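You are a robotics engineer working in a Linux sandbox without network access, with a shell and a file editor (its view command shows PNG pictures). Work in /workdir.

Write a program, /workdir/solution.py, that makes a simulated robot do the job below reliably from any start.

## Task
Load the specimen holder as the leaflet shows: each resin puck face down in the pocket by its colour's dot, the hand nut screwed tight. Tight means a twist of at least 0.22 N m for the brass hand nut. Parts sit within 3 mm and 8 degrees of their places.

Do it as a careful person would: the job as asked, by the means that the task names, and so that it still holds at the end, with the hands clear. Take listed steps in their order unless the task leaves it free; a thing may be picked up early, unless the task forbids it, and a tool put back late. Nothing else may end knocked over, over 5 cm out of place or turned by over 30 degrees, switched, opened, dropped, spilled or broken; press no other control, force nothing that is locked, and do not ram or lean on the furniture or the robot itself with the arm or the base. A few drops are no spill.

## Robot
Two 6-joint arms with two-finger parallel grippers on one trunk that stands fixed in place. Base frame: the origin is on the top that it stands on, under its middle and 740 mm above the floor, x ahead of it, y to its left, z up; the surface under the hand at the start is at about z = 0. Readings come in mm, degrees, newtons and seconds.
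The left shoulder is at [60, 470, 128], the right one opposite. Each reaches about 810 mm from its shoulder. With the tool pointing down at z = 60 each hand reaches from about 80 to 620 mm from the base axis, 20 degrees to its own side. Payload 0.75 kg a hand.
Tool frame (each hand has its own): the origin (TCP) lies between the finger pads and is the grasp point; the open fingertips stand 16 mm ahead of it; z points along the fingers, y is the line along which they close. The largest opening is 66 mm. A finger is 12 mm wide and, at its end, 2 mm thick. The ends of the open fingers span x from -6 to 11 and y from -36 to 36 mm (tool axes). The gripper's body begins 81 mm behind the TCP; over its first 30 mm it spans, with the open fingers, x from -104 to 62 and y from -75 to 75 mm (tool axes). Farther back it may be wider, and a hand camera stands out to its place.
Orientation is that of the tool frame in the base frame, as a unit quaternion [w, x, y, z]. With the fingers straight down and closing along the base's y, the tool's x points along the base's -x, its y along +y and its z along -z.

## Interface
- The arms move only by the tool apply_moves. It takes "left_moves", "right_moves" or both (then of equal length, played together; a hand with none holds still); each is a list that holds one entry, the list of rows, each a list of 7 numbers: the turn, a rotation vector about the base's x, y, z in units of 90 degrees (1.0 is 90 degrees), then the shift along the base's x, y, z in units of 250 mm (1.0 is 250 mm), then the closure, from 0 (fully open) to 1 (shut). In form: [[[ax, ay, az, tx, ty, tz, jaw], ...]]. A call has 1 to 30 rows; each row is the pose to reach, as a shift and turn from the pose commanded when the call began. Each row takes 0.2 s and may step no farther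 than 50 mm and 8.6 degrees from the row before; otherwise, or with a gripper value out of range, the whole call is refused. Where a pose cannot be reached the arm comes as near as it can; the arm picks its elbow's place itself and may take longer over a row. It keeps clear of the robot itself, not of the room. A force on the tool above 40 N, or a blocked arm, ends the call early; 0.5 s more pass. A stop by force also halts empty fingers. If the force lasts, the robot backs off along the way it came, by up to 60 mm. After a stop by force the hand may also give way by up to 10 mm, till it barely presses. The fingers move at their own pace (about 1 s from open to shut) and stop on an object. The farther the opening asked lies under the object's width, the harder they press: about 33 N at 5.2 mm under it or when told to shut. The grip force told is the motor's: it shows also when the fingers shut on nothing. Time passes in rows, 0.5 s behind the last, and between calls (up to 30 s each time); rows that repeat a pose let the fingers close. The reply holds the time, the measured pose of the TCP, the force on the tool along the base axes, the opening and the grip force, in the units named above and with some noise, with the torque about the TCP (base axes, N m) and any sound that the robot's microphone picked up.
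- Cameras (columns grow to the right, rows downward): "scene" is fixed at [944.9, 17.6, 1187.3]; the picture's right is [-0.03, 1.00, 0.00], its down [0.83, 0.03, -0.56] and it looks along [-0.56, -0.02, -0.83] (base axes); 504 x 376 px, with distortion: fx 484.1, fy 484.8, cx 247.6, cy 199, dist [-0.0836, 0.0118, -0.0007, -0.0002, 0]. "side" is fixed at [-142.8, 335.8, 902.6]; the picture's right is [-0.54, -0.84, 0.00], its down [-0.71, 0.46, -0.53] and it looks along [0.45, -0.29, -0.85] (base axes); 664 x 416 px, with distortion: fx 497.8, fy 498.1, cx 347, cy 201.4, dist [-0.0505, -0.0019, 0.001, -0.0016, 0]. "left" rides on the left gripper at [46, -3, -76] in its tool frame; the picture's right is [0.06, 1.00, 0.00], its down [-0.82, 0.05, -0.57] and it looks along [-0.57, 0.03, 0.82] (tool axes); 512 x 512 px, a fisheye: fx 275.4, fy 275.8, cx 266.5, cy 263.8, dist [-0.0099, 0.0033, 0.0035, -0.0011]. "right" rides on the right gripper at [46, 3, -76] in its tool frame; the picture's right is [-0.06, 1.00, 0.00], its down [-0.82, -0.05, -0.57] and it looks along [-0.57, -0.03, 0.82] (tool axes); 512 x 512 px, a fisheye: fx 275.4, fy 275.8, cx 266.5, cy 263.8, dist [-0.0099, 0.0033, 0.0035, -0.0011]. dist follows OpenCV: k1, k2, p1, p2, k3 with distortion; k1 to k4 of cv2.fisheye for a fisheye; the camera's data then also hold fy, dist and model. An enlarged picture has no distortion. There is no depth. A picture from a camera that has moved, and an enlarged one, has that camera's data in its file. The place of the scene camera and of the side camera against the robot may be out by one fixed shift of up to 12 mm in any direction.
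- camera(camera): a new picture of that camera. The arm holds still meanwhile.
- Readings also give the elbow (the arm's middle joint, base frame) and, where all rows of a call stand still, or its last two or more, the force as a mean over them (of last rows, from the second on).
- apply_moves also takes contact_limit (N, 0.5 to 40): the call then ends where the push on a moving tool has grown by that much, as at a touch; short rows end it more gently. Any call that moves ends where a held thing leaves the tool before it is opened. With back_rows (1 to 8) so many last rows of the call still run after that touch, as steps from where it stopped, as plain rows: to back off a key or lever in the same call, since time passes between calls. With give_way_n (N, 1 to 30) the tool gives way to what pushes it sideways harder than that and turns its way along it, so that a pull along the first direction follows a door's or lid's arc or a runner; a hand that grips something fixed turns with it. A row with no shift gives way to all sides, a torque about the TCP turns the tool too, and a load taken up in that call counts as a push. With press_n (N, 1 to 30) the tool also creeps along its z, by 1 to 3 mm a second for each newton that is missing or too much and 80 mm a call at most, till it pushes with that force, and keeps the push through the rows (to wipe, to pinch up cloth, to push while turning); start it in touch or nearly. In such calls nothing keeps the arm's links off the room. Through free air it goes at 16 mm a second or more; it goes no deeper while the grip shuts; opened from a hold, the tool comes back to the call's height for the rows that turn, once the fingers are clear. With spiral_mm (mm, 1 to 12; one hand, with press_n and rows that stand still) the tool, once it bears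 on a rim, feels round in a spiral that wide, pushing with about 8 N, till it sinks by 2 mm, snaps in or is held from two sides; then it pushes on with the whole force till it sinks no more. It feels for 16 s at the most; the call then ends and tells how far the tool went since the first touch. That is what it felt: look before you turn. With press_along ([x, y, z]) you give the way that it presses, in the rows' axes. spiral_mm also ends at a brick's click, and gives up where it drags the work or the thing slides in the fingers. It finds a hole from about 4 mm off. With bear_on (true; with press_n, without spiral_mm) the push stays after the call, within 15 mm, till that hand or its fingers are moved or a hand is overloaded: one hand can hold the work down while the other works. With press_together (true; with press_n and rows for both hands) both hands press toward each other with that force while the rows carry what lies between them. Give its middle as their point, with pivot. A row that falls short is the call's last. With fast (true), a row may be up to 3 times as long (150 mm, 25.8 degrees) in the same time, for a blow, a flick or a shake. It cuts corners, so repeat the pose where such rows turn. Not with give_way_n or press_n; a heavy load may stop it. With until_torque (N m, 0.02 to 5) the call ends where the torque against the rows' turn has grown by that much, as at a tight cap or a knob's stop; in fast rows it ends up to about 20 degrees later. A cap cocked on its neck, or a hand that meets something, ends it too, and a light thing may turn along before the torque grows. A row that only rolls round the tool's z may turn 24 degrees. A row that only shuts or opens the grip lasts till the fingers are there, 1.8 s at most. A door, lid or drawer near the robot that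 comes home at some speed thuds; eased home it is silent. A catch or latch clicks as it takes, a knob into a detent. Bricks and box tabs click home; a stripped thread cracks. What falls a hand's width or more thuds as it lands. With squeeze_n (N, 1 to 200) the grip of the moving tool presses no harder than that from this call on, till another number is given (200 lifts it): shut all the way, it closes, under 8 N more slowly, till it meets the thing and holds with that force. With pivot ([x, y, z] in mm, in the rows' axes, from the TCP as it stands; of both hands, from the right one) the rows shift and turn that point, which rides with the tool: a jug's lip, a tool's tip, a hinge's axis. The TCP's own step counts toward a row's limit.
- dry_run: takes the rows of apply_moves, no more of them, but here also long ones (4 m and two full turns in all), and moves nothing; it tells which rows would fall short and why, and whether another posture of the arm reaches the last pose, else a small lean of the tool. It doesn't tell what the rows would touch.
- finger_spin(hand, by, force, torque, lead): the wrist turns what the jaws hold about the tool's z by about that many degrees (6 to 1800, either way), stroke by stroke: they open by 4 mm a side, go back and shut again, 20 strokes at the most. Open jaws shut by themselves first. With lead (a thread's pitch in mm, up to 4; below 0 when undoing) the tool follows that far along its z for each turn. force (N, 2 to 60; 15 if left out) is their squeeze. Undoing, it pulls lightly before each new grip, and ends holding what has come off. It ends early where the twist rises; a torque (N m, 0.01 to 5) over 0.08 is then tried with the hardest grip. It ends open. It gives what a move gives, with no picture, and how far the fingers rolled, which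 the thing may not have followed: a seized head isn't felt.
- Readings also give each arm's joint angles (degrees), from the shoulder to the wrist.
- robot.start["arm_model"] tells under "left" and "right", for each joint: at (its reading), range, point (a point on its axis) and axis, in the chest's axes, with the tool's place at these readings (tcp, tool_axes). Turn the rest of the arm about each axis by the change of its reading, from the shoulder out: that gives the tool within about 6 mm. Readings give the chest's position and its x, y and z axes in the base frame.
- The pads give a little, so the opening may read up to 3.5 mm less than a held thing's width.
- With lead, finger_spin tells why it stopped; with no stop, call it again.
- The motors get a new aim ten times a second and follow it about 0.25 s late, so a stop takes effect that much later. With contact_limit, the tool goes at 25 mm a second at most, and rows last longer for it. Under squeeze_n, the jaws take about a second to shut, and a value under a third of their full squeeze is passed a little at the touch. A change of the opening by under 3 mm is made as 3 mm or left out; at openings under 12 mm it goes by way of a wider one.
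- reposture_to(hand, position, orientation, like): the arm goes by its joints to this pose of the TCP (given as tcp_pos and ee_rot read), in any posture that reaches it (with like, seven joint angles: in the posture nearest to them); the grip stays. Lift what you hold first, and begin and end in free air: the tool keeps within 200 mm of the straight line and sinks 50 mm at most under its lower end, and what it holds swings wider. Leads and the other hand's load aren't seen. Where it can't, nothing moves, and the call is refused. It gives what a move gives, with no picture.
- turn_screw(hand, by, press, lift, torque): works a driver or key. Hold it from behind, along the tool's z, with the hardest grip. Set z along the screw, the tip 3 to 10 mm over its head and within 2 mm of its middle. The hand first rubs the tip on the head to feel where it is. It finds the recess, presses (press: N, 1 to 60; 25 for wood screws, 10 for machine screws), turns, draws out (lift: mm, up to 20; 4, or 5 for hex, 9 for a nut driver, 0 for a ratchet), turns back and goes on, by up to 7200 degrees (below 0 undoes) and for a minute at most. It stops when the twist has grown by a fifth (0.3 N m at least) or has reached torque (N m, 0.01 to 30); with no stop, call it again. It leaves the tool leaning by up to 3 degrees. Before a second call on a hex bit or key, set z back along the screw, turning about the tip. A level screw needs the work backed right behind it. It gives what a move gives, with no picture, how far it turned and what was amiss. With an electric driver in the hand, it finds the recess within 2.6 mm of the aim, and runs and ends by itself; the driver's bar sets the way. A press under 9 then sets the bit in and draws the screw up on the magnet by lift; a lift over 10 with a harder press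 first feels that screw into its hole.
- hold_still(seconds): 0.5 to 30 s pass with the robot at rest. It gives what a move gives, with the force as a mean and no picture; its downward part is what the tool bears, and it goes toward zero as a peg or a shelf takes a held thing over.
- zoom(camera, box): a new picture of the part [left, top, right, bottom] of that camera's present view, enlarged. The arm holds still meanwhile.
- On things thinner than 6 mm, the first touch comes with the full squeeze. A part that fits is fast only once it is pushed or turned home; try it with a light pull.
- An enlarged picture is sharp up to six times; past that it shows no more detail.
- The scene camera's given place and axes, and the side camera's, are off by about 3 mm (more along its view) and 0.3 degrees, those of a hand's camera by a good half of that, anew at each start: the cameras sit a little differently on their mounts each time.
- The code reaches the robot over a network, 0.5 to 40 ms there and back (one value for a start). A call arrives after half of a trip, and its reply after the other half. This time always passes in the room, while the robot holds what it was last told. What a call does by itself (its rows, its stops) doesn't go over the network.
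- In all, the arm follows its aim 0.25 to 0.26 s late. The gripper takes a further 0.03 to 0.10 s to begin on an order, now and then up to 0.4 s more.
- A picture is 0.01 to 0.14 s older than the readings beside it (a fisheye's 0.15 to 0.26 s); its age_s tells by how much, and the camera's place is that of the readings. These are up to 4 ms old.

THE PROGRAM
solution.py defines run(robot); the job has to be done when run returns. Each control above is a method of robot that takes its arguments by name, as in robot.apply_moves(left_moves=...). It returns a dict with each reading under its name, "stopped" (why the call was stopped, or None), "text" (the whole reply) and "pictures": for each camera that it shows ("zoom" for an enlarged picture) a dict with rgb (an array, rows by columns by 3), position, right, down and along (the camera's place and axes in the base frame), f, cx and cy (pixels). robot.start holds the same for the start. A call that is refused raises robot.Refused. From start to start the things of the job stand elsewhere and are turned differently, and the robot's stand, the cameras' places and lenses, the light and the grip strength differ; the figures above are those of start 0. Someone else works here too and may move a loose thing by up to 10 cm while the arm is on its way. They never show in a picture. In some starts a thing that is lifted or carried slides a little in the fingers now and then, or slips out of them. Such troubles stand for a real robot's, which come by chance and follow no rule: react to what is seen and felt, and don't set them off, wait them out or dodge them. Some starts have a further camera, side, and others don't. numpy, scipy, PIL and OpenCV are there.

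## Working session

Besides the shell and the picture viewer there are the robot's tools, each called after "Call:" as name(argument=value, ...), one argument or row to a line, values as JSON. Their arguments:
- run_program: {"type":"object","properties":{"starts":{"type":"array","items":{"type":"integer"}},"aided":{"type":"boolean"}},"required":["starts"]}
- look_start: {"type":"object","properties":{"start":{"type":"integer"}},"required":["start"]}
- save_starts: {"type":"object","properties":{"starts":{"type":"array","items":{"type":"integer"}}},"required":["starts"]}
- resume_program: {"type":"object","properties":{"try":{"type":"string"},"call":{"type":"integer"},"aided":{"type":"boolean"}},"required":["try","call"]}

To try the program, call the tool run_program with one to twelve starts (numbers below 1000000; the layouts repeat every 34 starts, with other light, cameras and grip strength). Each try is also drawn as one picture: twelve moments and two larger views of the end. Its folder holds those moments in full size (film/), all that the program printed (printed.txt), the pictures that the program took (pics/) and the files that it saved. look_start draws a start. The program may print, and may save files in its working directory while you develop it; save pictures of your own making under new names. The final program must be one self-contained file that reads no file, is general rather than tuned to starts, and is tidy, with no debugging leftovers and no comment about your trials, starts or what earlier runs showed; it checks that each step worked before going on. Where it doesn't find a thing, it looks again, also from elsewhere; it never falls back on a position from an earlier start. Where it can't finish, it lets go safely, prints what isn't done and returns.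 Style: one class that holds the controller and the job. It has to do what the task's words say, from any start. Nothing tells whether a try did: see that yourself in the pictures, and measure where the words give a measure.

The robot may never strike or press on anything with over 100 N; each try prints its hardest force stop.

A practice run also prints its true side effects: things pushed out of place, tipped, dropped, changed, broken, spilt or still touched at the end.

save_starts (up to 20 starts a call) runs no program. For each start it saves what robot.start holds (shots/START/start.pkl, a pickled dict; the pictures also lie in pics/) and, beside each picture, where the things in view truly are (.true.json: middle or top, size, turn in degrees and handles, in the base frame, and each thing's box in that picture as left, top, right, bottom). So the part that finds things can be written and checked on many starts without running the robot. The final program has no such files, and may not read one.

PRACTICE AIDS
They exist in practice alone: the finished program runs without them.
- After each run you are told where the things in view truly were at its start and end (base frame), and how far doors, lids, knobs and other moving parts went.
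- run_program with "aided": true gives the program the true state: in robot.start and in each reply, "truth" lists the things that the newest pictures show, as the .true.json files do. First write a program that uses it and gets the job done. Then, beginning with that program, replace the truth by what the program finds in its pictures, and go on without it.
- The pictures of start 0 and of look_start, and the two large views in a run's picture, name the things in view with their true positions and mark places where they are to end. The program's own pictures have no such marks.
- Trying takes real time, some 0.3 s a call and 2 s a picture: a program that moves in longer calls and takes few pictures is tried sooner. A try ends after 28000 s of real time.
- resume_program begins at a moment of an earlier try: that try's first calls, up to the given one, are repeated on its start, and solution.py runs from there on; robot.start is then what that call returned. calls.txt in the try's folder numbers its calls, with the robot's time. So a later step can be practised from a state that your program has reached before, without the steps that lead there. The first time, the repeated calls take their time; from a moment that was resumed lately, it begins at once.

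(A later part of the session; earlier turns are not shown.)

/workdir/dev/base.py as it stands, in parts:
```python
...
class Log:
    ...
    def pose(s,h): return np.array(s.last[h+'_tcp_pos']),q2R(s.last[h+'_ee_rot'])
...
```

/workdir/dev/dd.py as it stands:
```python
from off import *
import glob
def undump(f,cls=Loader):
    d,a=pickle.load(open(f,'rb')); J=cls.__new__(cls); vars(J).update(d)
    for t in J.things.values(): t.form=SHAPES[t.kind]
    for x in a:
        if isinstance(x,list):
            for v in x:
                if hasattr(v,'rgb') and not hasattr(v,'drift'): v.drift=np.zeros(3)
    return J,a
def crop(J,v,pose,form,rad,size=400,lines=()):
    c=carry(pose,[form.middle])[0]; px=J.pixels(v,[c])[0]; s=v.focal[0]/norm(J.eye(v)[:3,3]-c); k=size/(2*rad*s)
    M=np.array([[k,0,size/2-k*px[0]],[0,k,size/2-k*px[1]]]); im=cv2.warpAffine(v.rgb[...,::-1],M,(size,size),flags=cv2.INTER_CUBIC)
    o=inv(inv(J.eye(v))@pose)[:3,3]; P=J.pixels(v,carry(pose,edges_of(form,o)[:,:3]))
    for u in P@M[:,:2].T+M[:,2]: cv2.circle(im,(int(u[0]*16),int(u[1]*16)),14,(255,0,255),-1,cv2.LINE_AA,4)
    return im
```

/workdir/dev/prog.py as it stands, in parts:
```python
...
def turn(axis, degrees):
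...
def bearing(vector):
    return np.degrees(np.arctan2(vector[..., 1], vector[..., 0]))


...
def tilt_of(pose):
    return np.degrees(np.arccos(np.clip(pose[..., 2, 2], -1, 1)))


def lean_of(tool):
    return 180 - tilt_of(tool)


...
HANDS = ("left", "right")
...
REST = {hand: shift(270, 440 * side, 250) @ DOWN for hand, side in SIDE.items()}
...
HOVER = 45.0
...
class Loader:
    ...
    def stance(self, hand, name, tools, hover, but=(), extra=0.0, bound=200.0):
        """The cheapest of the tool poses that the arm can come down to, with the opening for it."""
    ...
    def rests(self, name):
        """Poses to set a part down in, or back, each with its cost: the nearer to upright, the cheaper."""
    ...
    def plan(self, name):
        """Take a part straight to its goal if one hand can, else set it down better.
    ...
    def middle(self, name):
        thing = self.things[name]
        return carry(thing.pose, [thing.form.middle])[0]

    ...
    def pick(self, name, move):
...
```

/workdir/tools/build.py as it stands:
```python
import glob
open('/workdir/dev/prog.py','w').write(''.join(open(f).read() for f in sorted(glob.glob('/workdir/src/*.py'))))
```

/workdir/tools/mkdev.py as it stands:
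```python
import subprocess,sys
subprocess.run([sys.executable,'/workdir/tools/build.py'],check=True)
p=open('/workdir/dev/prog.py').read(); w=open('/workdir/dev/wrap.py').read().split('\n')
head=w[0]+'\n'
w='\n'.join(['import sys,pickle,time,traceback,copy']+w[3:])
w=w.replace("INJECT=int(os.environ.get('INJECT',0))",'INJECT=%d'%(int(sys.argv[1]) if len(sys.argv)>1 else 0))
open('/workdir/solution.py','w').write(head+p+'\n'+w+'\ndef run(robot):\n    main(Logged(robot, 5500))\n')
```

```bash
cd /workdir/dev; sed -n 42,54p ../runs/017_start32/dbg.txt | cut -c1-200; cat > t20.py <<'EOF'
from dd import *
for f,name in(('../runs/017_start32/st/0098_refit.pkl','green puck'),('../runs/017_start32/st/0446_refit.pkl','green puck'),('../runs/017_start0/st/0245_refit.pkl','yellow puck')):
  J,a=undump(f); th=J.things[name]
  for h in HANDS: J.things[h].pose=REST[h]
  for it in range(5):
    t=time.time(); m=J.plan(name); arm=J.arms[m.hand]; tool=m.pick.tool
    print(name,J.middle(name),'T%.0f'%tilt_of(th.pose),m.hand,m.final,'cost %.1f'%m.cost,'lean %.0f %.0f'%(lean_of(tool),lean_of(m.place.tool)),'%.1fs'%(time.time()-t))
    if m.final: break
    th.pose=th.pose@turn('z',bearing((inv(th.pose)@tool)[:3,1])-90); arm.held,arm.source,arm.grip=name,th.pose,inv(tool)@th.pose
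    places,costs=J.rests(name); st=J.stance(m.hand,name,places@inv(arm.grip),HOVER,[name],costs); print('   set down',st.cost,tilt_of(places[st.index]))
    th.pose=places[st.index]; arm.held=None
EOF
python3 t20.py
```

```text
[89 t172 cpu60] == work_on green puck
[96 t189 cpu61] find green puck n3 m0.83 q0.83 [ 0.4 -0.6  1.5] T180 face 1.9
[96 t189 cpu64] plan left rest [201.5 -74.3  24. ] cost 72.6 (1.2 70.8) lean 35(-35) 55(+55) open 48.0 37.0
[98 t195 cpu64] refit green puck q0.98 sh1.00 [ 0.6 -0.2 -0.2] [ 0.3  0.  -0. ] T179.7
[110 t205 cpu64] lower () {'entry': 15} n11 end 0.8 [-0.1 -0.5 -0.8  0.1  0.4 -0.1]
[111 t207 cpu64] shut 28.5 23.0
[131 t230 cpu64] lower () {'entry': 18, 'guided': True} n17 end 2.0 [-0.6  0.9 -2.   0.3  0.1 -0.3]
[133 t233 cpu64] == work_on green puck
[141 t257 cpu65] find green puck n3 m0.91 q0.91 [-2.2 -3.3  0.1] T180 face 1.6
[141 t257 cpu70] plan right rest [ 438.5 -465.7   24. ] cost 70.3 (1.2 68.5) lean 35(-35) 55(+55) open 48.0 48.0
[143 t267 cpu70] refit green puck q0.80 sh1.00 [-0.4 -0.2 -0.1] [-0.  0.  0.] T179.7
[154 t276 cpu70] lower () {'entry': 15} n10 end 0.9 [ 0.4  0.2 -0.9 -0.1 -0.  -0. ]
[155 t278 cpu70] shut 28.9 23.0
green puck [147.74 325.95  12.09] T180 left False cost 72.6 lean 35 55 3.4s
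   set down 70.7614429644957 90.0
green puck [200.   -80.    14.97] T90 right False cost 7.6 lean 29 41 4.3s
   set down 6.111813357153725 24.000000000000004
green puck [ 440.   -460.     16.69] T24 right True cost 1.2 lean 19 5 0.3s
green puck [ 439.3  -460.39   12.1 ] T180 right False cost 67.9 lean 50 40 4.2s
   set down 64.4539711869797 90.0
green puck [ 440.   -460.     14.97] T90 right False cost 5.7 lean 29 41 3.1s
   set down 3.9181580454016838 24.000000000000004
green puck [ 440.   -460.     16.69] T24 right True cost 1.2 lean 19 5 0.3s
yellow puck [211.1   67.93  12.41] T180 right False cost 71.9 lean 35 55 5.8s
   set down 69.0278694097526 90.0
yellow puck [ 440.   -440.     14.97] T90 right False cost 4.5 lean 40 38 3.6s
   set down 2.4780531887797688 11.999999999999988
yellow puck [ 440.   -460.     14.66] T12 right True cost 0.7 lean 12 0 0.3s
```

```bash
cd /workdir; python3 tools/mkdev.py 1 && python3 -c "import ast;ast.parse(open('solution.py').read())" && grep -n "^INJECT" solution.py && cp -r src v/src_run18
```

```text
1759:INJECT=1
```

Call:
run_program(
  starts=[32,38,39,50,53,54,55,57,58,59,62,64],
)

```text
start 32: the program ran to its end; ended at 1899 s after 1210 calls; force stops 0; side effects: none; picture: runs/018_start32/film.png
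truly, at the start (base frame, mm): levelling plate middle [354.0, -17.0, 38.0], turned 178.0 degrees; silver pocket disc middle [373.0, 201.0, 30.0], turned -90.0 degrees; brass drive pin middle [316.0, 342.0, 20.0], turned -94.0 degrees; brass drive pin middle [320.0, 312.0, 29.0], turned 24.0 degrees; brass drive pin middle [469.0, 325.0, 20.0], turned 166.0 degrees; red resin puck middle [239.0, -263.0, 30.0], turned -91.0 degrees; yellow resin puck middle [243.0, 157.0, 30.0], turned -90.0 degrees; green resin puck middle [153.0, 327.0, 12.0], turned 29.0 degrees; blue resin puck middle [241.0, -195.0, 30.0], turned -91.0 degrees; black resin puck middle [243.0, 225.0, 30.0], turned -90.0 degrees; white resin puck middle [238.0, -331.0, 30.0], turned -91.0 degrees; blue pressure plate middle [370.0, -238.0, 28.0], turned -91.0 degrees; brass hand nut middle [471.0, -354.0, 18.0], turned -95.0 degrees; grey specimen holder board middle [335.0, 225.0, 9.0], turned -90.0 degrees; beige specimen holder board middle [331.0, -265.0, 9.0], turned -91.0 degrees; specimen holder leaflet middle [577.0, -44.0, 133.0], turned -90.0 degrees
truly, at the end (base frame, mm): levelling plate middle [354.0, -17.0, 38.0], turned 178.0 degrees; silver pocket disc middle [354.0, -17.0, 24.0], turned 178.0 degrees; brass drive pin middle [357.0, 47.0, 33.0], turned -90.0 degrees; brass drive pin middle [408.0, -51.0, 33.0], turned 62.0 degrees; brass drive pin middle [297.0, -47.0, 33.0], turned 105.0 degrees; red resin puck middle [303.0, -15.0, 24.0], turned -106.0 degrees; yellow resin puck middle [326.0, -61.0, 24.0], turned -71.0 degrees; green resin puck middle [378.0, -63.0, 24.0], turned -33.0 degrees; blue resin puck middle [406.0, -20.0, 24.0], turned -124.0 degrees; black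 resin puck middle [383.0, 26.0, 24.0], turned -119.0 degrees; white resin puck middle [331.0, 29.0, 24.0], turned -54.0 degrees; blue pressure plate middle [354.0, -17.0, 46.0], turned -62.0 degrees; brass hand nut middle [354.0, -17.0, 64.0], turned -50.0 degrees; beige specimen holder board middle [331.0, -265.0, 9.0], turned -91.0 degrees; grey specimen holder board middle [335.0, 225.0, 9.0], turned -90.0 degrees; yellow polishing cloth middle [100.0, -733.0, 19.0], its own corners [[45.0, -735.0, 1.0], [100.0, -815.0, 1.0], [151.0, -812.0, 5.0], [89.0, -594.0, 1.0]], 27% lying open
green puck: the right hand stopped: stopped in row 8 (right hand): the held thing left the tool; the commanded pose is now the measured one
yellow puck: the left hand stopped: INJECTED drop at [314.2 -15.1 132.9]
blue puck: the right hand stopped: INJECTED drop at [ 290.3 -134.8  120.8]
green puck: it is no longer where it was
second pin: the left hand stopped: INJECTED drop at [350.  278.7 107.9]
nut: the right hand stopped: INJECTED drop at [ 483.8 -356.7   72.1]
The holder is loaded and the nut is tight.

start 38: the program ran to its end; ended at 1566 s after 974 calls; force stops 0; side effects: none; picture: runs/018_start38/film.png
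truly, at the start (base frame, mm): levelling plate middle [309.0, -20.0, 38.0], turned -92.0 degrees; silver pocket disc middle [337.0, 189.0, 30.0], turned -92.0 degrees; brass drive pin middle [285.0, 329.0, 29.0], turned -30.0 degrees; brass drive pin middle [349.0, 342.0, 20.0], turned -99.0 degrees; brass drive pin middle [288.0, 301.0, 29.0], turned -92.0 degrees; red resin puck middle [258.0, -257.0, 30.0], turned -91.0 degrees; yellow resin puck middle [208.0, 125.0, 30.0], turned 63.0 degrees; green resin puck middle [226.0, 370.0, 15.0], turned 1.0 degrees; blue resin puck middle [266.0, -155.0, 30.0], turned 152.0 degrees; black resin puck middle [219.0, 243.0, 30.0], turned -146.0 degrees; white resin puck middle [227.0, -354.0, 30.0], turned -49.0 degrees; blue pressure plate middle [388.0, -231.0, 28.0], turned -91.0 degrees; brass hand nut middle [389.0, -353.0, 26.0], turned -177.0 degrees; specimen holder leaflet middle [590.0, -10.0, 133.0], turned -90.0 degrees; grey specimen holder board middle [300.0, 214.0, 9.0], turned -92.0 degrees; beige specimen holder board middle [350.0, -258.0, 9.0], turned -91.0 degrees
truly, at the end (base frame, mm): levelling plate middle [309.0, -20.0, 38.0], turned -92.0 degrees; silver pocket disc middle [309.0, -21.0, 24.0], turned -91.0 degrees; brass drive pin middle [342.0, 34.0, 33.0], turned -150.0 degrees; brass drive pin middle [340.0, -76.0, 33.0], turned -113.0 degrees; brass drive pin middle [245.0, -19.0, 33.0], turned -113.0 degrees; red resin puck middle [308.0, -72.0, 24.0], turned -76.0 degrees; yellow resin puck middle [354.0, -47.0, 24.0], turned 52.0 degrees; green resin puck middle [355.0, 4.0, 24.0], turned 141.0 degrees; blue resin puck middle [310.0, 31.0, 24.0], turned 160.0 degrees; black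 resin puck middle [265.0, 6.0, 24.0], turned -153.0 degrees; white resin puck middle [263.0, -45.0, 24.0], turned -24.0 degrees; blue pressure plate middle [309.0, -20.0, 46.0], turned -91.0 degrees; brass hand nut middle [309.0, -20.0, 64.0], turned 163.0 degrees; beige specimen holder board middle [350.0, -258.0, 9.0], turned -91.0 degrees; grey specimen holder board middle [300.0, 214.0, 9.0], turned -92.0 degrees; yellow polishing cloth middle [100.0, -733.0, 19.0], its own corners [[45.0, -735.0, 1.0], [100.0, -815.0, 1.0], [151.0, -812.0, 5.0], [89.0, -594.0, 1.0]], 27% lying open
blue puck: the right hand stopped: INJECTED drop at [295.3 -51.1 149.6]
yellow puck: the left hand stopped: INJECTED drop at [203.7 126.3  95.6]
second pin: the left hand stopped: INJECTED drop at [387.1 275.1 115.4]
plate: the right hand stopped: INJECTED drop at [ 356.7 -101.6  118.2]
nut: the right hand stopped: INJECTED drop at [314.3 -28.  122.3]
The holder is loaded and the nut is tight.

start 39: the program ran to its end; ended at 1680 s after 997 calls; force stops 0; side effects: none; picture: runs/018_start39/film.png
truly, at the start (base frame, mm): levelling plate middle [352.0, 1.0, 38.0], turned 177.0 degrees; silver pocket disc middle [373.0, 201.0, 30.0], turned -90.0 degrees; brass drive pin middle [430.0, 312.0, 29.0], turned -90.0 degrees; brass drive pin middle [375.0, 312.0, 29.0], turned -90.0 degrees; brass drive pin middle [394.0, 367.0, 6.0], turned -1.0 degrees; red resin puck middle [262.0, -231.0, 30.0], turned 6.0 degrees; yellow resin puck middle [232.0, 158.0, 30.0], turned 0.0 degrees; green resin puck middle [174.0, 258.0, 12.0], turned -46.0 degrees; blue resin puck middle [256.0, -101.0, 15.0], turned -178.0 degrees; black resin puck middle [239.0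, 209.0, 30.0], turned -154.0 degrees; white resin puck middle [255.0, -317.0, 30.0], turned -85.0 degrees; blue pressure plate middle [376.0, -210.0, 28.0], turned -85.0 degrees; brass hand nut middle [381.0, -333.0, 26.0], turned -108.0 degrees; grey specimen holder board middle [335.0, 225.0, 9.0], turned -90.0 degrees; specimen holder leaflet middle [594.0, -16.0, 133.0], turned -91.0 degrees; beige specimen holder board middle [340.0, -241.0, 9.0], turned -85.0 degrees
truly, at the end (base frame, mm): levelling plate middle [352.0, 1.0, 38.0], turned 177.0 degrees; silver pocket disc middle [352.0, 1.0, 24.0], turned 177.0 degrees; brass drive pin middle [406.0, -34.0, 33.0], turned -123.0 degrees; brass drive pin middle [296.0, -28.0, 33.0], turned -120.0 degrees; brass drive pin middle [356.0, 65.0, 33.0], turned 135.0 degrees; red resin puck middle [301.0, 4.0, 24.0], turned -7.0 degrees; yellow resin puck middle [324.0, -43.0, 24.0], turned 17.0 degrees; green resin puck middle [376.0, -46.0, 24.0], turned 35.0 degrees; blue resin puck middle [404.0, -2.0, 24.0], turned 154.0 degrees; black resin puck middle [381.0, 45.0, 24.0], turned -22.0 degrees; white resin puck middle [329.0, 47.0, 24.0], turned -30.0 degrees; blue pressure plate middle [353.0, 1.0, 46.0], turned -63.0 degrees; brass hand nut middle [352.0, 1.0, 64.0], turned -167.0 degrees; beige specimen holder board middle [340.0, -241.0, 9.0], turned -85.0 degrees; grey specimen holder board middle [335.0, 225.0, 9.0], turned -90.0 degrees; yellow polishing cloth middle [100.0, -733.0, 19.0], its own corners [[45.0, -735.0, 1.0], [100.0, -815.0, 1.0], [151.0, -812.0, 5.0], [89.0, -594.0, 1.0]], 27% lying open
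white puck: it is no longer where it was
black puck: the left hand stopped: INJECTED drop at [377.7  41.3 121.8]
black puck: it is no longer where it was
red puck: the right hand stopped: INJECTED drop at [ 257.9 -226.9   95.7]
black puck: it is no longer where it was
nut: the right hand stopped: INJECTED drop at [ 378.2 -332.4   85.1]
The holder is loaded and the nut is tight.

start 50: the program ran to its end; ended at 1894 s after 1192 calls; force stops 0; side effects: none; picture: runs/018_start50/film.png
truly, at the start (base frame, mm): levelling plate middle [332.0, -3.0, 38.0], turned 177.0 degrees; silver pocket disc middle [373.0, 201.0, 30.0], turned -90.0 degrees; brass drive pin middle [430.0, 312.0, 29.0], turned -90.0 degrees; brass drive pin middle [375.0, 312.0, 29.0], turned -90.0 degrees; brass drive pin middle [393.0, 370.0, 6.0], turned 17.0 degrees; red resin puck middle [215.0, -271.0, 30.0], turned 98.0 degrees; yellow resin puck middle [236.0, 127.0, 30.0], turned -9.0 degrees; green resin puck middle [185.0, 334.0, 12.0], turned 51.0 degrees; blue resin puck middle [201.0, -199.0, 30.0], turned 118.0 degrees; black resin puck middle [243.0, 225.0, 30.0], turned -90.0 degrees; white resin puck middle [257.0, -380.0, 30.0], turned 8.0 degrees; blue pressure plate middle [329.0, -211.0, 28.0], turned 108.0 degrees; brass hand nut middle [325.0, -367.0, 26.0], turned -97.0 degrees; grey specimen holder board middle [335.0, 225.0, 9.0], turned -90.0 degrees; beige specimen holder board middle [322.0, -269.0, 9.0], turned -76.0 degrees; specimen holder leaflet middle [595.0, 58.0, 133.0], turned -87.0 degrees
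truly, at the end (base frame, mm): levelling plate middle [332.0, -3.0, 38.0], turned 177.0 degrees; silver pocket disc middle [331.0, -2.0, 24.0], turned 177.0 degrees; brass drive pin middle [336.0, 61.0, 33.0], turned -106.0 degrees; brass drive pin middle [274.0, -31.0, 33.0], turned -136.0 degrees; brass drive pin middle [385.0, -38.0, 33.0], turned 52.0 degrees; red resin puck middle [280.0, 1.0, 24.0], turned 93.0 degrees; yellow resin puck middle [303.0, -46.0, 24.0], turned -26.0 degrees; green resin puck middle [355.0, -49.0, 24.0], turned 146.0 degrees; blue resin puck middle [383.0, -6.0, 24.0], turned 102.0 degrees; black resin puck middle [361.0, 41.0, 24.0], turned -106.0 degrees; white resin puck middle [309.0, 44.0, 24.0], turned 59.0 degrees; blue pressure plate middle [332.0, -3.0, 46.0], turned 175.0 degrees; brass hand nut middle [332.0, -3.0, 64.0], turned -100.0 degrees; beige specimen holder board middle [322.0, -269.0, 9.0], turned -76.0 degrees; grey specimen holder board middle [335.0, 225.0, 9.0], turned -90.0 degrees; yellow polishing cloth middle [100.0, -733.0, 19.0], its own corners [[45.0, -735.0, 1.0], [100.0, -815.0, 1.0], [151.0, -812.0, 5.0], [89.0, -594.0, 1.0]], 27% lying open
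black puck: the left hand stopped: INJECTED drop at [245.7 218.4  94.7]
yellow puck: the left hand stopped: INJECTED drop at [299.6 -39.5 128.2]
third pin: the left hand stopped: INJECTED drop at [390.4 387.6  58.8]
plate: the right hand stopped: INJECTED drop at [337.3 -17.3 126.5]
nut: the right hand stopped: INJECTED drop at [ 380.  -101.4  132.1]
nut: it does not get tight
The holder is loaded and the nut is tight.

start 53: the program ran to its end; ended at 2252 s after 1297 calls; force stops 0; side effects: none; picture: runs/018_start53/film.png
truly, at the start (base frame, mm): levelling plate middle [357.0, -10.0, 38.0], turned -6.0 degrees; silver pocket disc middle [379.0, 191.0, 30.0], turned -92.0 degrees; brass drive pin middle [439.0, 301.0, 29.0], turned -92.0 degrees; brass drive pin middle [384.0, 302.0, 29.0], turned -92.0 degrees; brass drive pin middle [328.0, 344.0, 20.0], turned 146.0 degrees; red resin puck middle [240.0, -249.0, 30.0], turned -86.0 degrees; yellow resin puck middle [260.0, 119.0, 30.0], turned -24.0 degrees; green resin puck middle [215.0, 370.0, 12.0], turned 30.0 degrees; blue resin puck middle [244.0, -175.0, 30.0], turned 116.0 degrees; black resin puck middle [257.0, 200.0, 30.0], turned 162.0 degrees; white resin puck middle [245.0, -317.0, 30.0], turned -86.0 degrees; blue pressure plate middle [367.0, -211.0, 28.0], turned -86.0 degrees; brass hand nut middle [452.0, -354.0, 17.0], turned 175.0 degrees; grey specimen holder board middle [341.0, 217.0, 9.0], turned -92.0 degrees; beige specimen holder board middle [331.0, -242.0, 9.0], turned -86.0 degrees; specimen holder leaflet middle [598.0, 32.0, 133.0], turned -90.0 degrees
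truly, at the end (base frame, mm): levelling plate middle [357.0, -10.0, 38.0], turned -6.0 degrees; silver pocket disc middle [357.0, -9.0, 24.0], turned -6.0 degrees; brass drive pin middle [350.0, -73.0, 33.0], turned -137.0 degrees; brass drive pin middle [305.0, 29.0, 33.0], turned -126.0 degrees; brass drive pin middle [416.0, 16.0, 33.0], turned 97.0 degrees; red resin puck middle [409.0, -16.0, 24.0], turned -69.0 degrees; yellow resin puck middle [388.0, 33.0, 24.0], turned 39.0 degrees; green resin puck middle [337.0, 38.0, 24.0], turned 0.0 degrees; blue resin puck middle [305.0, -4.0, 24.0], turned 95.0 degrees; black resin puck middle [326.0, -52.0, 24.0], turned 167.0 degrees; white resin puck middle [378.0, -57.0, 24.0], turned -60.0 degrees; blue pressure plate middle [357.0, -9.0, 46.0], turned -127.0 degrees; brass hand nut middle [380.0, -110.0, 25.0], turned 79.0 degrees; beige specimen holder board middle [331.0, -242.0, 9.0], turned -86.0 degrees; grey specimen holder board middle [341.0, 217.0, 9.0], turned -92.0 degrees; yellow polishing cloth middle [100.0, -733.0, 19.0], its own corners [[45.0, -735.0, 1.0], [100.0, -815.0, 1.0], [151.0, -812.0, 5.0], [89.0, -594.0, 1.0]], 27% lying open
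disc: the left hand stopped: INJECTED drop at [383.3 193.3  97. ]
blue puck: the right hand stopped: INJECTED drop at [ 250.1 -169.1   94.2]
yellow puck: the left hand stopped: INJECTED drop at [394.7  31.7 121. ]
yellow puck: the left hand stopped: stopped in row 8 (left hand): the held thing left the tool; the commanded pose is now the measured one
first pin: the left hand stopped: INJECTED drop at [335.  344.9  83.9]
nut: the right hand stopped: INJECTED drop at [386.  -36.6 130.6]
nut: neither hand can get at it
nut: neither hand can get at it
nut: neither hand can get at it
nut: neither hand can get at it
nut: neither hand can get at it
nut: neither hand can get at it
nut: neither hand can get at it
nut: neither hand can get at it
nut: neither hand can get at it
Not done: nut

start 54: the program ran to its end; ended at 1498 s after 938 calls; force stops 0; side effects: none; picture: runs/018_start54/film.png
truly, at the start (base frame, mm): levelling plate middle [305.0, -10.0, 38.0], turned -90.0 degrees; silver pocket disc middle [373.0, 201.0, 30.0], turned -90.0 degrees; brass drive pin middle [351.0, 362.0, 6.0], turned 2.0 degrees; brass drive pin middle [375.0, 312.0, 29.0], turned -90.0 degrees; brass drive pin middle [306.0, 344.0, 20.0], turned -80.0 degrees; red resin puck middle [217.0, -236.0, 30.0], turned -81.0 degrees; yellow resin puck middle [256.0, 119.0, 30.0], turned -167.0 degrees; green resin puck middle [258.0, 358.0, 12.0], turned -165.0 degrees; blue resin puck middle [219.0, -167.0, 30.0], turned -169.0 degrees; black resin puck middle [243.0, 225.0, 30.0], turned -90.0 degrees; white resin puck middle [212.0, -376.0, 30.0], turned -118.0 degrees; blue pressure plate middle [355.0, -212.0, 28.0], turned 16.0 degrees; brass hand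 nut middle [363.0, -348.0, 26.0], turned -84.0 degrees; grey specimen holder board middle [335.0, 225.0, 9.0], turned -90.0 degrees; specimen holder leaflet middle [605.0, -15.0, 133.0], turned -91.0 degrees; beige specimen holder board middle [318.0, -266.0, 9.0], turned -84.0 degrees
truly, at the end (base frame, mm): levelling plate middle [305.0, -10.0, 38.0], turned -90.0 degrees; silver pocket disc middle [305.0, -10.0, 24.0], turned -90.0 degrees; brass drive pin middle [337.0, -66.0, 33.0], turned 164.0 degrees; brass drive pin middle [337.0, 45.0, 33.0], turned -117.0 degrees; brass drive pin middle [241.0, -10.0, 33.0], turned -90.0 degrees; red resin puck middle [305.0, -62.0, 24.0], turned -83.0 degrees; yellow resin puck middle [350.0, -36.0, 24.0], turned -162.0 degrees; green resin puck middle [350.0, 15.0, 24.0], turned -164.0 degrees; blue resin puck middle [305.0, 42.0, 24.0], turned -145.0 degrees; black resin puck middle [260.0, 16.0, 24.0], turned -88.0 degrees; white resin puck middle [261.0, -36.0, 24.0], turned -87.0 degrees; blue pressure plate middle [305.0, -10.0, 46.0], turned 30.0 degrees; brass hand nut middle [305.0, -10.0, 64.0], turned -75.0 degrees; beige specimen holder board middle [318.0, -266.0, 9.0], turned -84.0 degrees; grey specimen holder board middle [335.0, 225.0, 9.0], turned -90.0 degrees; yellow polishing cloth middle [100.0, -733.0, 19.0], its own corners [[45.0, -735.0, 1.0], [100.0, -815.0, 1.0], [151.0, -812.0, 5.0], [89.0, -594.0, 1.0]], 27% lying open
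white puck: the right hand stopped: INJECTED drop at [ 268.4 -274.4  136.1]
blue puck: the right hand stopped: INJECTED drop at [305.8  30.4 126.6]
third pin: the left hand stopped: INJECTED drop at [354.  379.5  58.6]
plate: the right hand stopped: INJECTED drop at [335.4 -63.9 122.6]
nut: the right hand stopped: INJECTED drop at [ 363.7 -348.9   85.2]
The holder is loaded and the nut is tight.

start 55: the program ran to its end; ended at 1533 s after 931 calls; force stops 0; side effects: none; picture: runs/018_start55/film.png
truly, at the start (base frame, mm): levelling plate middle [262.0, -15.0, 38.0], turned -76.0 degrees; silver pocket disc middle [373.0, 201.0, 30.0], turned -90.0 degrees; brass drive pin middle [320.0, 344.0, 20.0], turned -149.0 degrees; brass drive pin middle [274.0, 343.0, 20.0], turned -12.0 degrees; brass drive pin middle [320.0, 312.0, 29.0], turned -90.0 degrees; red resin puck middle [238.0, -221.0, 30.0], turned -177.0 degrees; yellow resin puck middle [243.0, 157.0, 30.0], turned -90.0 degrees; green resin puck middle [224.0, 357.0, 12.0], turned 75.0 degrees; blue resin puck middle [262.0, -164.0, 30.0], turned 118.0 degrees; black resin puck middle [243.0, 225.0, 30.0], turned -90.0 degrees; white resin puck middle [258.0, -346.0, 30.0], turned -23.0 degrees; blue pressure plate middle [379.0, -237.0, 28.0], turned -97.0 degrees; brass hand nut middle [392.0, -388.0, 17.0], turned 58.0 degrees; beige specimen holder board middle [337.0, -260.0, 9.0], turned -97.0 degrees; grey specimen holder board middle [335.0, 225.0, 9.0], turned -90.0 degrees; specimen holder leaflet middle [589.0, 23.0, 133.0], turned -90.0 degrees
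truly, at the end (base frame, mm): levelling plate middle [262.0, -15.0, 38.0], turned -76.0 degrees; silver pocket disc middle [262.0, -15.0, 24.0], turned -76.0 degrees; brass drive pin middle [307.0, -60.0, 33.0], turned -132.0 degrees; brass drive pin middle [280.0, 47.0, 33.0], turned -5.0 degrees; brass drive pin middle [200.0, -30.0, 33.0], turned -36.0 degrees; red resin puck middle [274.0, -65.0, 24.0], turned 44.0 degrees; yellow resin puck middle [312.0, -29.0, 24.0], turned -80.0 degrees; green resin puck middle [299.0, 22.0, 24.0], turned 31.0 degrees; blue resin puck middle [250.0, 36.0, 24.0], turned 173.0 degrees; black resin puck middle [212.0, 0.0, 24.0], turned -40.0 degrees; white resin puck middle [225.0, -51.0, 24.0], turned -26.0 degrees; blue pressure plate middle [262.0, -15.0, 46.0], turned -76.0 degrees; brass hand nut middle [262.0, -15.0, 64.0], turned -167.0 degrees; beige specimen holder board middle [338.0, -260.0, 9.0], turned -97.0 degrees; grey specimen holder board middle [335.0, 225.0, 9.0], turned -90.0 degrees; yellow polishing cloth middle [100.0, -733.0, 19.0], its own corners [[45.0, -735.0, 1.0], [100.0, -815.0, 1.0], [151.0, -812.0, 5.0], [89.0, -594.0, 1.0]], 27% lying open
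red puck: the right hand stopped: INJECTED drop at [ 276.2 -118.4  122.9]
green puck: it is no longer where it was
yellow puck: the left hand stopped: INJECTED drop at [304.7  21.3 128.7]
third pin: the left hand stopped: INJECTED drop at [361.4 290.3 109.1]
plate: the right hand stopped: INJECTED drop at [ 352.4 -109.9  115.3]
The holder is loaded and the nut is tight.

start 57: the program ran to its end; ended at 1614 s after 1024 calls; force stops 0; side effects: none; picture: runs/018_start57/film.png
truly, at the start (base frame, mm): levelling plate middle [288.0, -8.0, 38.0], turned -85.0 degrees; silver pocket disc middle [373.0, 201.0, 30.0], turned -90.0 degrees; brass drive pin middle [430.0, 312.0, 29.0], turned -90.0 degrees; brass drive pin middle [447.0, 344.0, 20.0], turned -115.0 degrees; brass drive pin middle [320.0, 312.0, 29.0], turned -90.0 degrees; red resin puck middle [255.0, -320.0, 30.0], turned -129.0 degrees; yellow resin puck middle [243.0, 157.0, 30.0], turned -90.0 degrees; green resin puck middle [156.0, 316.0, 12.0], turned -3.0 degrees; blue resin puck middle [222.0, -181.0, 30.0], turned -133.0 degrees; black resin puck middle [243.0, 225.0, 30.0], turned -90.0 degrees; white resin puck middle [258.0, -374.0, 30.0], turned 150.0 degrees; blue pressure plate middle [364.0, -248.0, 28.0], turned -86.0 degrees; brass hand nut middle [389.0, -395.0, 17.0], turned 13.0 degrees; beige specimen holder board middle [328.0, -278.0, 9.0], turned -86.0 degrees; grey specimen holder board middle [335.0, 225.0, 9.0], turned -90.0 degrees; specimen holder leaflet middle [577.0, -7.0, 133.0], turned -89.0 degrees
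truly, at the end (base frame, mm): levelling plate middle [288.0, -8.0, 38.0], turned -85.0 degrees; silver pocket disc middle [288.0, -9.0, 24.0], turned -85.0 degrees; brass drive pin middle [325.0, -61.0, 33.0], turned -131.0 degrees; brass drive pin middle [316.0, 50.0, 33.0], turned -93.0 degrees; brass drive pin middle [225.0, -14.0, 33.0], turned -46.0 degrees; red resin puck middle [293.0, -61.0, 24.0], turned -96.0 degrees; yellow resin puck middle [336.0, -31.0, 24.0], turned -87.0 degrees; green resin puck middle [331.0, 20.0, 24.0], turned -94.0 degrees; blue resin puck middle [284.0, 43.0, 24.0], turned -134.0 degrees; black resin puck middle [242.0, 13.0, 24.0], turned -103.0 degrees; white resin puck middle [245.0, -38.0, 24.0], turned -176.0 degrees; blue pressure plate middle [289.0, -8.0, 46.0], turned -86.0 degrees; brass hand nut middle [288.0, -8.0, 64.0], turned -29.0 degrees; beige specimen holder board middle [328.0, -278.0, 9.0], turned -86.0 degrees; grey specimen holder board middle [335.0, 225.0, 9.0], turned -90.0 degrees; yellow polishing cloth middle [100.0, -733.0, 19.0], its own corners [[45.0, -735.0, 1.0], [100.0, -815.0, 1.0], [151.0, -812.0, 5.0], [89.0, -594.0, 1.0]], 27% lying open
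green puck: the left hand stopped: INJECTED drop at [150.4 313.   75.9]
white puck: the right hand stopped: INJECTED drop at [ 260.1 -372.7   94.2]
first pin: the left hand stopped: INJECTED drop at [421.  313.4  91.7]
plate: the right hand stopped: INJECTED drop at [323.  -60.  125.8]
nut: the right hand stopped: INJECTED drop at [ 366.3 -127.2  117.5]
The holder is loaded and the nut is tight.

start 58: the program ran to its end; ended at 1627 s after 1073 calls; force stops 0; side effects: none; picture: runs/018_start58/film.png
truly, at the start (base frame, mm): levelling plate middle [309.0, -70.0, 38.0], turned -83.0 degrees; silver pocket disc middle [379.0, 160.0, 30.0], turned -87.0 degrees; brass drive pin middle [430.0, 274.0, 29.0], turned -87.0 degrees; brass drive pin middle [464.0, 279.0, 29.0], turned 142.0 degrees; brass drive pin middle [320.0, 268.0, 29.0], turned -87.0 degrees; red resin puck middle [257.0, -289.0, 30.0], turned -91.0 degrees; yellow resin puck middle [251.0, 109.0, 30.0], turned -87.0 degrees; green resin puck middle [162.0, 203.0, 12.0], turned -35.0 degrees; blue resin puck middle [258.0, -221.0, 30.0], turned -91.0 degrees; black resin puck middle [266.0, 159.0, 30.0], turned -87.0 degrees; white resin puck middle [242.0, -380.0, 30.0], turned -85.0 degrees; blue pressure plate middle [387.0, -263.0, 28.0], turned -91.0 degrees; brass hand nut middle [412.0, -389.0, 26.0], turned 91.0 degrees; grey specimen holder board middle [339.0, 182.0, 9.0], turned -87.0 degrees; beige specimen holder board middle [349.0, -291.0, 9.0], turned -91.0 degrees; specimen holder leaflet middle [593.0, -44.0, 133.0], turned -89.0 degrees
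truly, at the end (base frame, mm): levelling plate middle [309.0, -70.0, 38.0], turned -83.0 degrees; silver pocket disc middle [309.0, -70.0, 24.0], turned -84.0 degrees; brass drive pin middle [284.0, -197.0, 24.0], turned -45.0 degrees; brass drive pin middle [334.0, -11.0, 33.0], turned 21.0 degrees; brass drive pin middle [245.0, -77.0, 33.0], turned -152.0 degrees; red resin puck middle [315.0, -121.0, 24.0], turned -82.0 degrees; yellow resin puck middle [357.0, -90.0, 24.0], turned 109.0 degrees; green resin puck middle [351.0, -38.0, 24.0], turned -12.0 degrees; blue resin puck middle [302.0, -18.0, 24.0], turned -76.0 degrees; black resin puck middle [261.0, -49.0, 24.0], turned -5.0 degrees; white resin puck middle [267.0, -100.0, 24.0], turned -54.0 degrees; blue pressure plate middle [387.0, -263.0, 28.0], turned -91.0 degrees; brass hand nut middle [409.0, -387.0, 26.0], turned 91.0 degrees; beige specimen holder board middle [349.0, -291.0, 9.0], turned -91.0 degrees; grey specimen holder board middle [339.0, 182.0, 9.0], turned -87.0 degrees; yellow polishing cloth middle [100.0, -783.0, 19.0], its own corners [[45.0, -785.0, 1.0], [100.0, -865.0, 1.0], [151.0, -862.0, 5.0], [89.0, -644.0, 1.0]], 27% lying open
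black puck: the left hand stopped: INJECTED drop at [260.8 -52.9 120. ]
blue puck: the right hand stopped: INJECTED drop at [ 260.1 -217.6   93.7]
third pin: the left hand stopped: stopped in row 7 (left hand): the held thing left the tool; the commanded pose is now the measured one
second pin: the left hand stopped: INJECTED drop at [426.7 200.1 107.5]
second pin: the left hand stopped: stopped in row 8 (left hand): the held thing left the tool; the commanded pose is now the measured one
Not done: second pin, plate, nut

start 59: the program ran to its end; ended at 1481 s after 977 calls; force stops 0; side effects: none; picture: runs/018_start59/film.png
truly, at the start (base frame, mm): levelling plate middle [313.0, -56.0, 38.0], turned -104.0 degrees; silver pocket disc middle [373.0, 151.0, 30.0], turned -90.0 degrees; brass drive pin middle [430.0, 262.0, 29.0], turned -90.0 degrees; brass drive pin middle [466.0, 295.0, 20.0], turned 78.0 degrees; brass drive pin middle [284.0, 311.0, 6.0], turned 3.0 degrees; red resin puck middle [248.0, -310.0, 30.0], turned -97.0 degrees; yellow resin puck middle [256.0, 118.0, 30.0], turned -78.0 degrees; green resin puck middle [163.0, 295.0, 12.0], turned -100.0 degrees; blue resin puck middle [264.0, -222.0, 30.0], turned -82.0 degrees; black resin puck middle [243.0, 175.0, 30.0], turned -90.0 degrees; white resin puck middle [254.0, -401.0, 30.0], turned 118.0 degrees; blue pressure plate middle [381.0, -297.0, 28.0], turned -97.0 degrees; brass hand nut middle [380.0, -404.0, 26.0], turned 173.0 degrees; grey specimen holder board middle [335.0, 175.0, 9.0], turned -90.0 degrees; beige specimen holder board middle [340.0, -320.0, 9.0], turned -97.0 degrees; specimen holder leaflet middle [598.0, -42.0, 133.0],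 turned -91.0 degrees
truly, at the end (base frame, mm): levelling plate middle [313.0, -56.0, 38.0], turned -104.0 degrees; silver pocket disc middle [314.0, -56.0, 24.0], turned -104.0 degrees; brass drive pin middle [265.0, -235.0, 24.0], turned -44.0 degrees; brass drive pin middle [251.0, -41.0, 33.0], turned -6.0 degrees; brass drive pin middle [358.0, -10.0, 33.0], turned -163.0 degrees; red resin puck middle [301.0, -107.0, 24.0], turned -70.0 degrees; yellow resin puck middle [351.0, -92.0, 24.0], turned 67.0 degrees; green resin puck middle [363.0, -42.0, 24.0], turned 41.0 degrees; blue resin puck middle [325.0, -6.0, 24.0], turned -73.0 degrees; black resin puck middle [276.0, -21.0, 24.0], turned -105.0 degrees; white resin puck middle [264.0, -70.0, 24.0], turned 150.0 degrees; blue pressure plate middle [381.0, -297.0, 28.0], turned -97.0 degrees; brass hand nut middle [375.0, -396.0, 26.0], turned 173.0 degrees; beige specimen holder board middle [340.0, -320.0, 9.0], turned -97.0 degrees; grey specimen holder board middle [335.0, 175.0, 9.0], turned -90.0 degrees
green puck: it is no longer where it was
yellow puck: the left hand stopped: INJECTED drop at [348.4 -92.7 119.8]
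first pin: the left hand stopped: INJECTED drop at [381.1 -57.1 133.2]
Not done: first pin, plate, nut

start 62: the program ran to its end; ended at 1723 s after 1094 calls; force stops 0; side effects: none; picture: runs/018_start62/film.png
truly, at the start (base frame, mm): levelling plate middle [355.0, -1.0, 38.0], turned 15.0 degrees; silver pocket disc middle [373.0, 201.0, 30.0], turned -90.0 degrees; brass drive pin middle [412.0, 363.0, 6.0], turned -175.0 degrees; brass drive pin middle [375.0, 312.0, 29.0], turned -90.0 degrees; brass drive pin middle [298.0, 344.0, 20.0], turned 48.0 degrees; red resin puck middle [253.0, -263.0, 30.0], turned -87.0 degrees; yellow resin puck middle [243.0, 157.0, 30.0], turned -90.0 degrees; green resin puck middle [154.0, 263.0, 12.0], turned 143.0 degrees; blue resin puck middle [252.0, -177.0, 30.0], turned 176.0 degrees; black resin puck middle [243.0, 225.0, 30.0], turned -90.0 degrees; white resin puck middle [255.0, -360.0, 30.0], turned -91.0 degrees; blue pressure plate middle [381.0, -227.0, 28.0], turned -87.0 degrees; brass hand nut middle [394.0, -378.0, 18.0], turned 4.0 degrees; grey specimen holder board middle [335.0, 225.0, 9.0], turned -90.0 degrees; beige specimen holder board middle [345.0, -258.0, 9.0], turned -87.0 degrees; specimen holder leaflet middle [590.0, -10.0, 133.0], turned -90.0 degrees
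truly, at the end (base frame, mm): levelling plate middle [355.0, -1.0, 38.0], turned 15.0 degrees; silver pocket disc middle [355.0, -1.0, 24.0], turned 15.0 degrees; brass drive pin middle [400.0, 45.0, 33.0], turned 131.0 degrees; brass drive pin middle [371.0, -62.0, 33.0], turned -43.0 degrees; brass drive pin middle [293.0, 16.0, 33.0], turned 14.0 degrees; red resin puck middle [405.0, 12.0, 24.0], turned -99.0 degrees; yellow resin puck middle [369.0, 49.0, 24.0], turned -97.0 degrees; green resin puck middle [318.0, 36.0, 24.0], turned 146.0 degrees; blue resin puck middle [305.0, -14.0, 24.0], turned -178.0 degrees; black resin puck middle [341.0, -51.0, 24.0], turned -107.0 degrees; white resin puck middle [392.0, -38.0, 24.0], turned -67.0 degrees; blue pressure plate middle [355.0, -1.0, 46.0], turned -105.0 degrees; brass hand nut middle [355.0, -1.0, 64.0], turned -79.0 degrees; beige specimen holder board middle [345.0, -258.0, 9.0], turned -87.0 degrees; grey specimen holder board middle [335.0, 225.0, 9.0], turned -90.0 degrees; yellow polishing cloth middle [100.0, -733.0, 19.0], its own corners [[45.0, -735.0, 1.0], [100.0, -815.0, 1.0], [151.0, -812.0, 5.0], [89.0, -594.0, 1.0]], 27% lying open
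white puck: it is no longer where it was
white puck: the right hand stopped: INJECTED drop at [ 331.8 -324.4   95.6]
black puck: the left hand stopped: INJECTED drop at [253.7 225.6  93.8]
second pin: the left hand stopped: INJECTED drop at [382.7 314.3  91. ]
plate: the right hand stopped: INJECTED drop at [ 392.2 -224.2   89.3]
nut: the right hand stopped: INJECTED drop at [ 406.1 -381.9   73.6]
The holder is loaded and the nut is tight.

start 64: the program ran to its end; ended at 1773 s after 1213 calls; force stops 0; side effects: none; picture: runs/018_start64/film.png
truly, at the start (base frame, mm): levelling plate middle [356.0, -16.0, 38.0], turned -166.0 degrees; silver pocket disc middle [373.0, 201.0, 30.0], turned -90.0 degrees; brass drive pin middle [267.0, 342.0, 20.0], turned -138.0 degrees; brass drive pin middle [356.0, 361.0, 6.0], turned 6.0 degrees; brass drive pin middle [320.0, 312.0, 29.0], turned -90.0 degrees; red resin puck middle [246.0, -298.0, 30.0], turned 85.0 degrees; yellow resin puck middle [243.0, 157.0, 30.0], turned -90.0 degrees; green resin puck middle [190.0, 363.0, 12.0], turned -86.0 degrees; blue resin puck middle [236.0, -208.0, 30.0], turned -83.0 degrees; black resin puck middle [243.0, 225.0, 30.0], turned -90.0 degrees; white resin puck middle [253.0, -343.0, 30.0], turned -83.0 degrees; blue pressure plate middle [370.0, -232.0, 28.0], turned -83.0 degrees; brass hand nut middle [331.0, -394.0, 17.0], turned 8.0 degrees; grey specimen holder board middle [335.0, 225.0, 9.0], turned -90.0 degrees; specimen holder leaflet middle [601.0, -3.0, 133.0], turned -89.0 degrees; beige specimen holder board middle [336.0, -264.0, 9.0], turned -83.0 degrees
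truly, at the end (base frame, mm): levelling plate middle [356.0, -16.0, 38.0], turned -166.0 degrees; silver pocket disc middle [356.0, -16.0, 24.0], turned -166.0 degrees; brass drive pin middle [340.0, 46.0, 33.0], turned -174.0 degrees; brass drive pin middle [418.0, -33.0, 33.0], turned 122.0 degrees; brass drive pin middle [248.0, -197.0, 24.0], turned 151.0 degrees; red resin puck middle [306.0, -29.0, 24.0], turned 93.0 degrees; yellow resin puck middle [342.0, -66.0, 24.0], turned -111.0 degrees; green resin puck middle [393.0, -54.0, 24.0], turned 116.0 degrees; blue resin puck middle [406.0, -4.0, 24.0], turned -93.0 degrees; black resin puck middle [370.0, 34.0, 24.0], turned -95.0 degrees; white resin puck middle [320.0, 21.0, 24.0], turned -35.0 degrees; blue pressure plate middle [370.0, -232.0, 28.0], turned -83.0 degrees; brass hand nut middle [331.0, -394.0, 17.0], turned 8.0 degrees; beige specimen holder board middle [336.0, -264.0, 9.0], turned -83.0 degrees; grey specimen holder board middle [335.0, 225.0, 9.0], turned -90.0 degrees; yellow polishing cloth middle [100.0, -733.0, 19.0], its own corners [[45.0, -735.0, 1.0], [100.0, -815.0, 1.0], [151.0, -812.0, 5.0], [89.0, -594.0, 1.0]], 27% lying open
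disc: the left hand stopped: INJECTED drop at [373.3 198.1  96.4]
yellow puck: it is no longer where it was
blue puck: the right hand stopped: INJECTED drop at [ 231.3 -205.7   93.6]
green puck: the left hand stopped: INJECTED drop at [196.  356.9  73.1]
green puck: it does not go in
first pin: the left hand stopped: INJECTED drop at [307.1 -62.4 128.9]
Not done: first pin, plate, nut
```

```bash
cd /workdir; for k in 58 59 64; do echo == $k; tail -22 runs/018_start$k/dbg.txt | cut -c1-200; done
```

```text
== 58
[949 t1464 cpu168] == work_on second pin
[956 t1476 cpu169] find second pin n3 m0.92 q0.94 [ 0.  -0.4  0.4] T90 
[956 t1476 cpu171] plan right rest [ 281.1 -198.9   38.5] cost 65.5 (0.1 63.6) lean 0(+0) 0(+0) open 30.0 19.0
[959 t1486 cpu172] refit second pin q0.94 sh1.00 [0.  0.1 0. ] [ 0. -0. -0.] T90.1
[970 t1496 cpu172] lower () {'entry': 15} n10 end 0.7 [-0.2  0.3 -0.7 -0.1 -0.2 -0.1]
[971 t1497 cpu172] shut 10.7 32.6
[985 t1510 cpu172] lower () {'entry': 18, 'guided': True} n12 end 1.0 [-0.8 -1.1 -1.  -0.1  0.   0.2]
[987 t1515 cpu172] == work_on second pin
[994 t1527 cpu173] find second pin n3 m0.93 q0.94 [-0.1 -0.4  1.1] T90 
[994 t1527 cpu175] plan right rest [ 281.1 -198.9   38.5] cost 65.5 (0.1 63.6) lean 0(+0) 0(+0) open 30.0 19.0
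[997 t1537 cpu175] refit second pin q0.94 sh1.00 [-0.1  0.3 -0.3] [-0.  0. -0.] T90.2
[1010 t1549 cpu175] lower () {'entry': 15} n12 end -0.0 [-0.6  0.6  0.   0.  -0.3  0.1]
[1011 t1550 cpu175] shut 10.7 32.7
[1027 t1565 cpu175] lower () {'entry': 18, 'guided': True} n14 end 1.7 [ 1.2  2.1 -1.8 -0.1 -0.2  0.1]
[1029 t1568 cpu175] == work_on second pin
[1036 t1580 cpu176] find second pin n3 m0.92 q0.94 [ 0.1 -0.8  0.3] T90 
[1036 t1580 cpu178] plan right rest [ 281.1 -198.9   38.5] cost 65.5 (0.1 63.6) lean 0(+0) 0(+0) open 30.0 19.0
[1039 t1591 cpu179] refit second pin q0.94 sh1.00 [-0.2  0.2 -0.3] [ 0.  0. -0.] T90.2
[1051 t1601 cpu179] lower () {'entry': 15} n11 end -0.9 [ 0.4  0.3  0.9 -0.1 -0.3  0.3]
[1052 t1603 cpu179] shut 10.7 33.4
[1069 t1618 cpu179] lower () {'entry': 18, 'guided': True} n15 end 1.0 [-0.3 -0.5 -1.  -0.1  0.1 -0.1]
[1073 t1627 cpu179] END ['second pin', 'plate', 'nut']
== 59
[854 t1321 cpu169] == work_on first pin
[861 t1334 cpu170] find first pin n3 m0.84 q0.86 [-0.5 -0.2  1.3] T90 
[861 t1334 cpu172] plan right rest [ 261.1 -238.9   38.5] cost 65.9 (0.1 64.0) lean 0(+0) 0(+0) open 30.0 19.0
[864 t1344 cpu172] refit first pin q0.91 sh1.00 [-0.7  0.3  0.3] [-0.  -0.1 -0. ] T90.3
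[876 t1354 cpu172] lower () {'entry': 15} n11 end 0.4 [ 0.1  0.4 -0.4  0.1  0.  -0.4]
[877 t1356 cpu172] shut 10.4 32.8
[893 t1370 cpu173] lower () {'entry': 18, 'guided': True} n14 end -0.2 [-1.  -0.5  0.2 -0.2  0.2  0.1]
[895 t1374 cpu173] == work_on first pin
[902 t1386 cpu173] find first pin n3 m0.85 q0.88 [-0.2  0.4  2.4] T90 
[902 t1386 cpu175] plan right rest [ 261.1 -238.9   38.5] cost 65.9 (0.1 64.0) lean 0(+0) 0(+0) open 30.0 19.0
[905 t1396 cpu176] refit first pin q0.88 sh1.00 [-0.4  0.3  0.3] [-0.  -0.1 -0. ] T90.3
[917 t1406 cpu176] lower () {'entry': 15} n11 end 0.5 [-1.2  0.3 -0.5 -0.1 -0.2 -0.1]
[918 t1408 cpu176] shut 10.6 33.1
[933 t1422 cpu176] lower () {'entry': 18, 'guided': True} n13 end -0.4 [-0.8 -1.4  0.4 -0.2 -0.1 -0.1]
[935 t1425 cpu176] == work_on first pin
[942 t1437 cpu177] find first pin n3 m0.80 q0.82 [-0.8  0.2  2.2] T90 
[942 t1437 cpu179] plan right rest [ 261.1 -238.9   38.5] cost 66.0 (0.2 64.0) lean 0(+0) 0(+0) open 30.0 19.0
[945 t1447 cpu179] refit first pin q0.89 sh1.00 [-0.3  0.   0.5] [-0.  -0.1 -0. ] T90.5
[956 t1457 cpu179] lower () {'entry': 15} n10 end 0.5 [ 0.   0.3 -0.5 -0.2 -0.  -0.4]
[957 t1459 cpu179] shut 10.4 32.8
[973 t1473 cpu179] lower () {'entry': 18, 'guided': True} n14 end 0.3 [-0.5  0.7 -0.2  0.1  0.  -0.3]
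[977 t1481 cpu179] END ['first pin', 'plate', 'nut']
== 64
[1088 t1610 cpu187] == work_on first pin
[1095 t1623 cpu188] find first pin n3 m0.87 q0.89 [-0.6 -0.3 -0.2] T90 
[1095 t1623 cpu190] plan right rest [ 240.8 -198.7   38.5] cost 65.7 (0.1 63.8) lean 0(-0) 0(+0) open 30.0 19.0
[1098 t1633 cpu190] refit first pin q0.91 sh1.00 [-0.1  0.8 -0. ] [-0. -0. -0.] T90.0
[1110 t1643 cpu190] lower () {'entry': 15} n11 end 0.5 [-0.2  0.2 -0.5  0.5  0.1  0.2]
[1111 t1645 cpu190] shut 10.6 32.8
[1126 t1659 cpu190] lower () {'entry': 18, 'guided': True} n13 end 2.1 [ 0.6  0.1 -2.3  0.5  0.2 -0.2]
[1128 t1662 cpu190] == work_on first pin
[1135 t1675 cpu191] find first pin n3 m0.86 q0.88 [-0.6 -0.7 -0.1] T90 
[1135 t1675 cpu193] plan right rest [ 240.8 -198.7   38.5] cost 65.7 (0.1 63.8) lean 0(-0) 0(+0) open 30.0 19.0
[1138 t1684 cpu193] refit first pin q0.91 sh1.00 [ 0.   0.4 -0.2] [-0. -0. -0.] T90.0
[1150 t1695 cpu193] lower () {'entry': 15} n11 end -0.4 [0.5 0.7 0.4 0.1 0.2 0.4]
[1151 t1696 cpu193] shut 10.6 33.2
[1168 t1712 cpu194] lower () {'entry': 18, 'guided': True} n15 end 0.4 [-0.1  0.5 -0.3  0.2  0.1  0. ]
[1170 t1715 cpu194] == work_on first pin
[1177 t1728 cpu195] find first pin n3 m0.89 q0.91 [-0.6 -0.9  1.8] T90 
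[1177 t1728 cpu197] plan right rest [ 240.8 -198.7   38.5] cost 65.7 (0.1 63.8) lean 0(-0) 0(+0) open 30.0 19.0
[1180 t1738 cpu197] refit first pin q0.91 sh1.00 [0.  0.7 0.1] [ 0. -0. -0.] T90.0
[1192 t1748 cpu197] lower () {'entry': 15} n11 end 0.7 [ 0.1  0.2 -0.7  0.2  0.   0.1]
[1193 t1750 cpu197] shut 10.6 32.9
[1209 t1764 cpu197] lower () {'entry': 18, 'guided': True} n14 end 1.8 [-0.4  0.6 -1.8  0.1  0.1 -0.2]
[1213 t1773 cpu197] END ['first pin', 'plate', 'nut']
```

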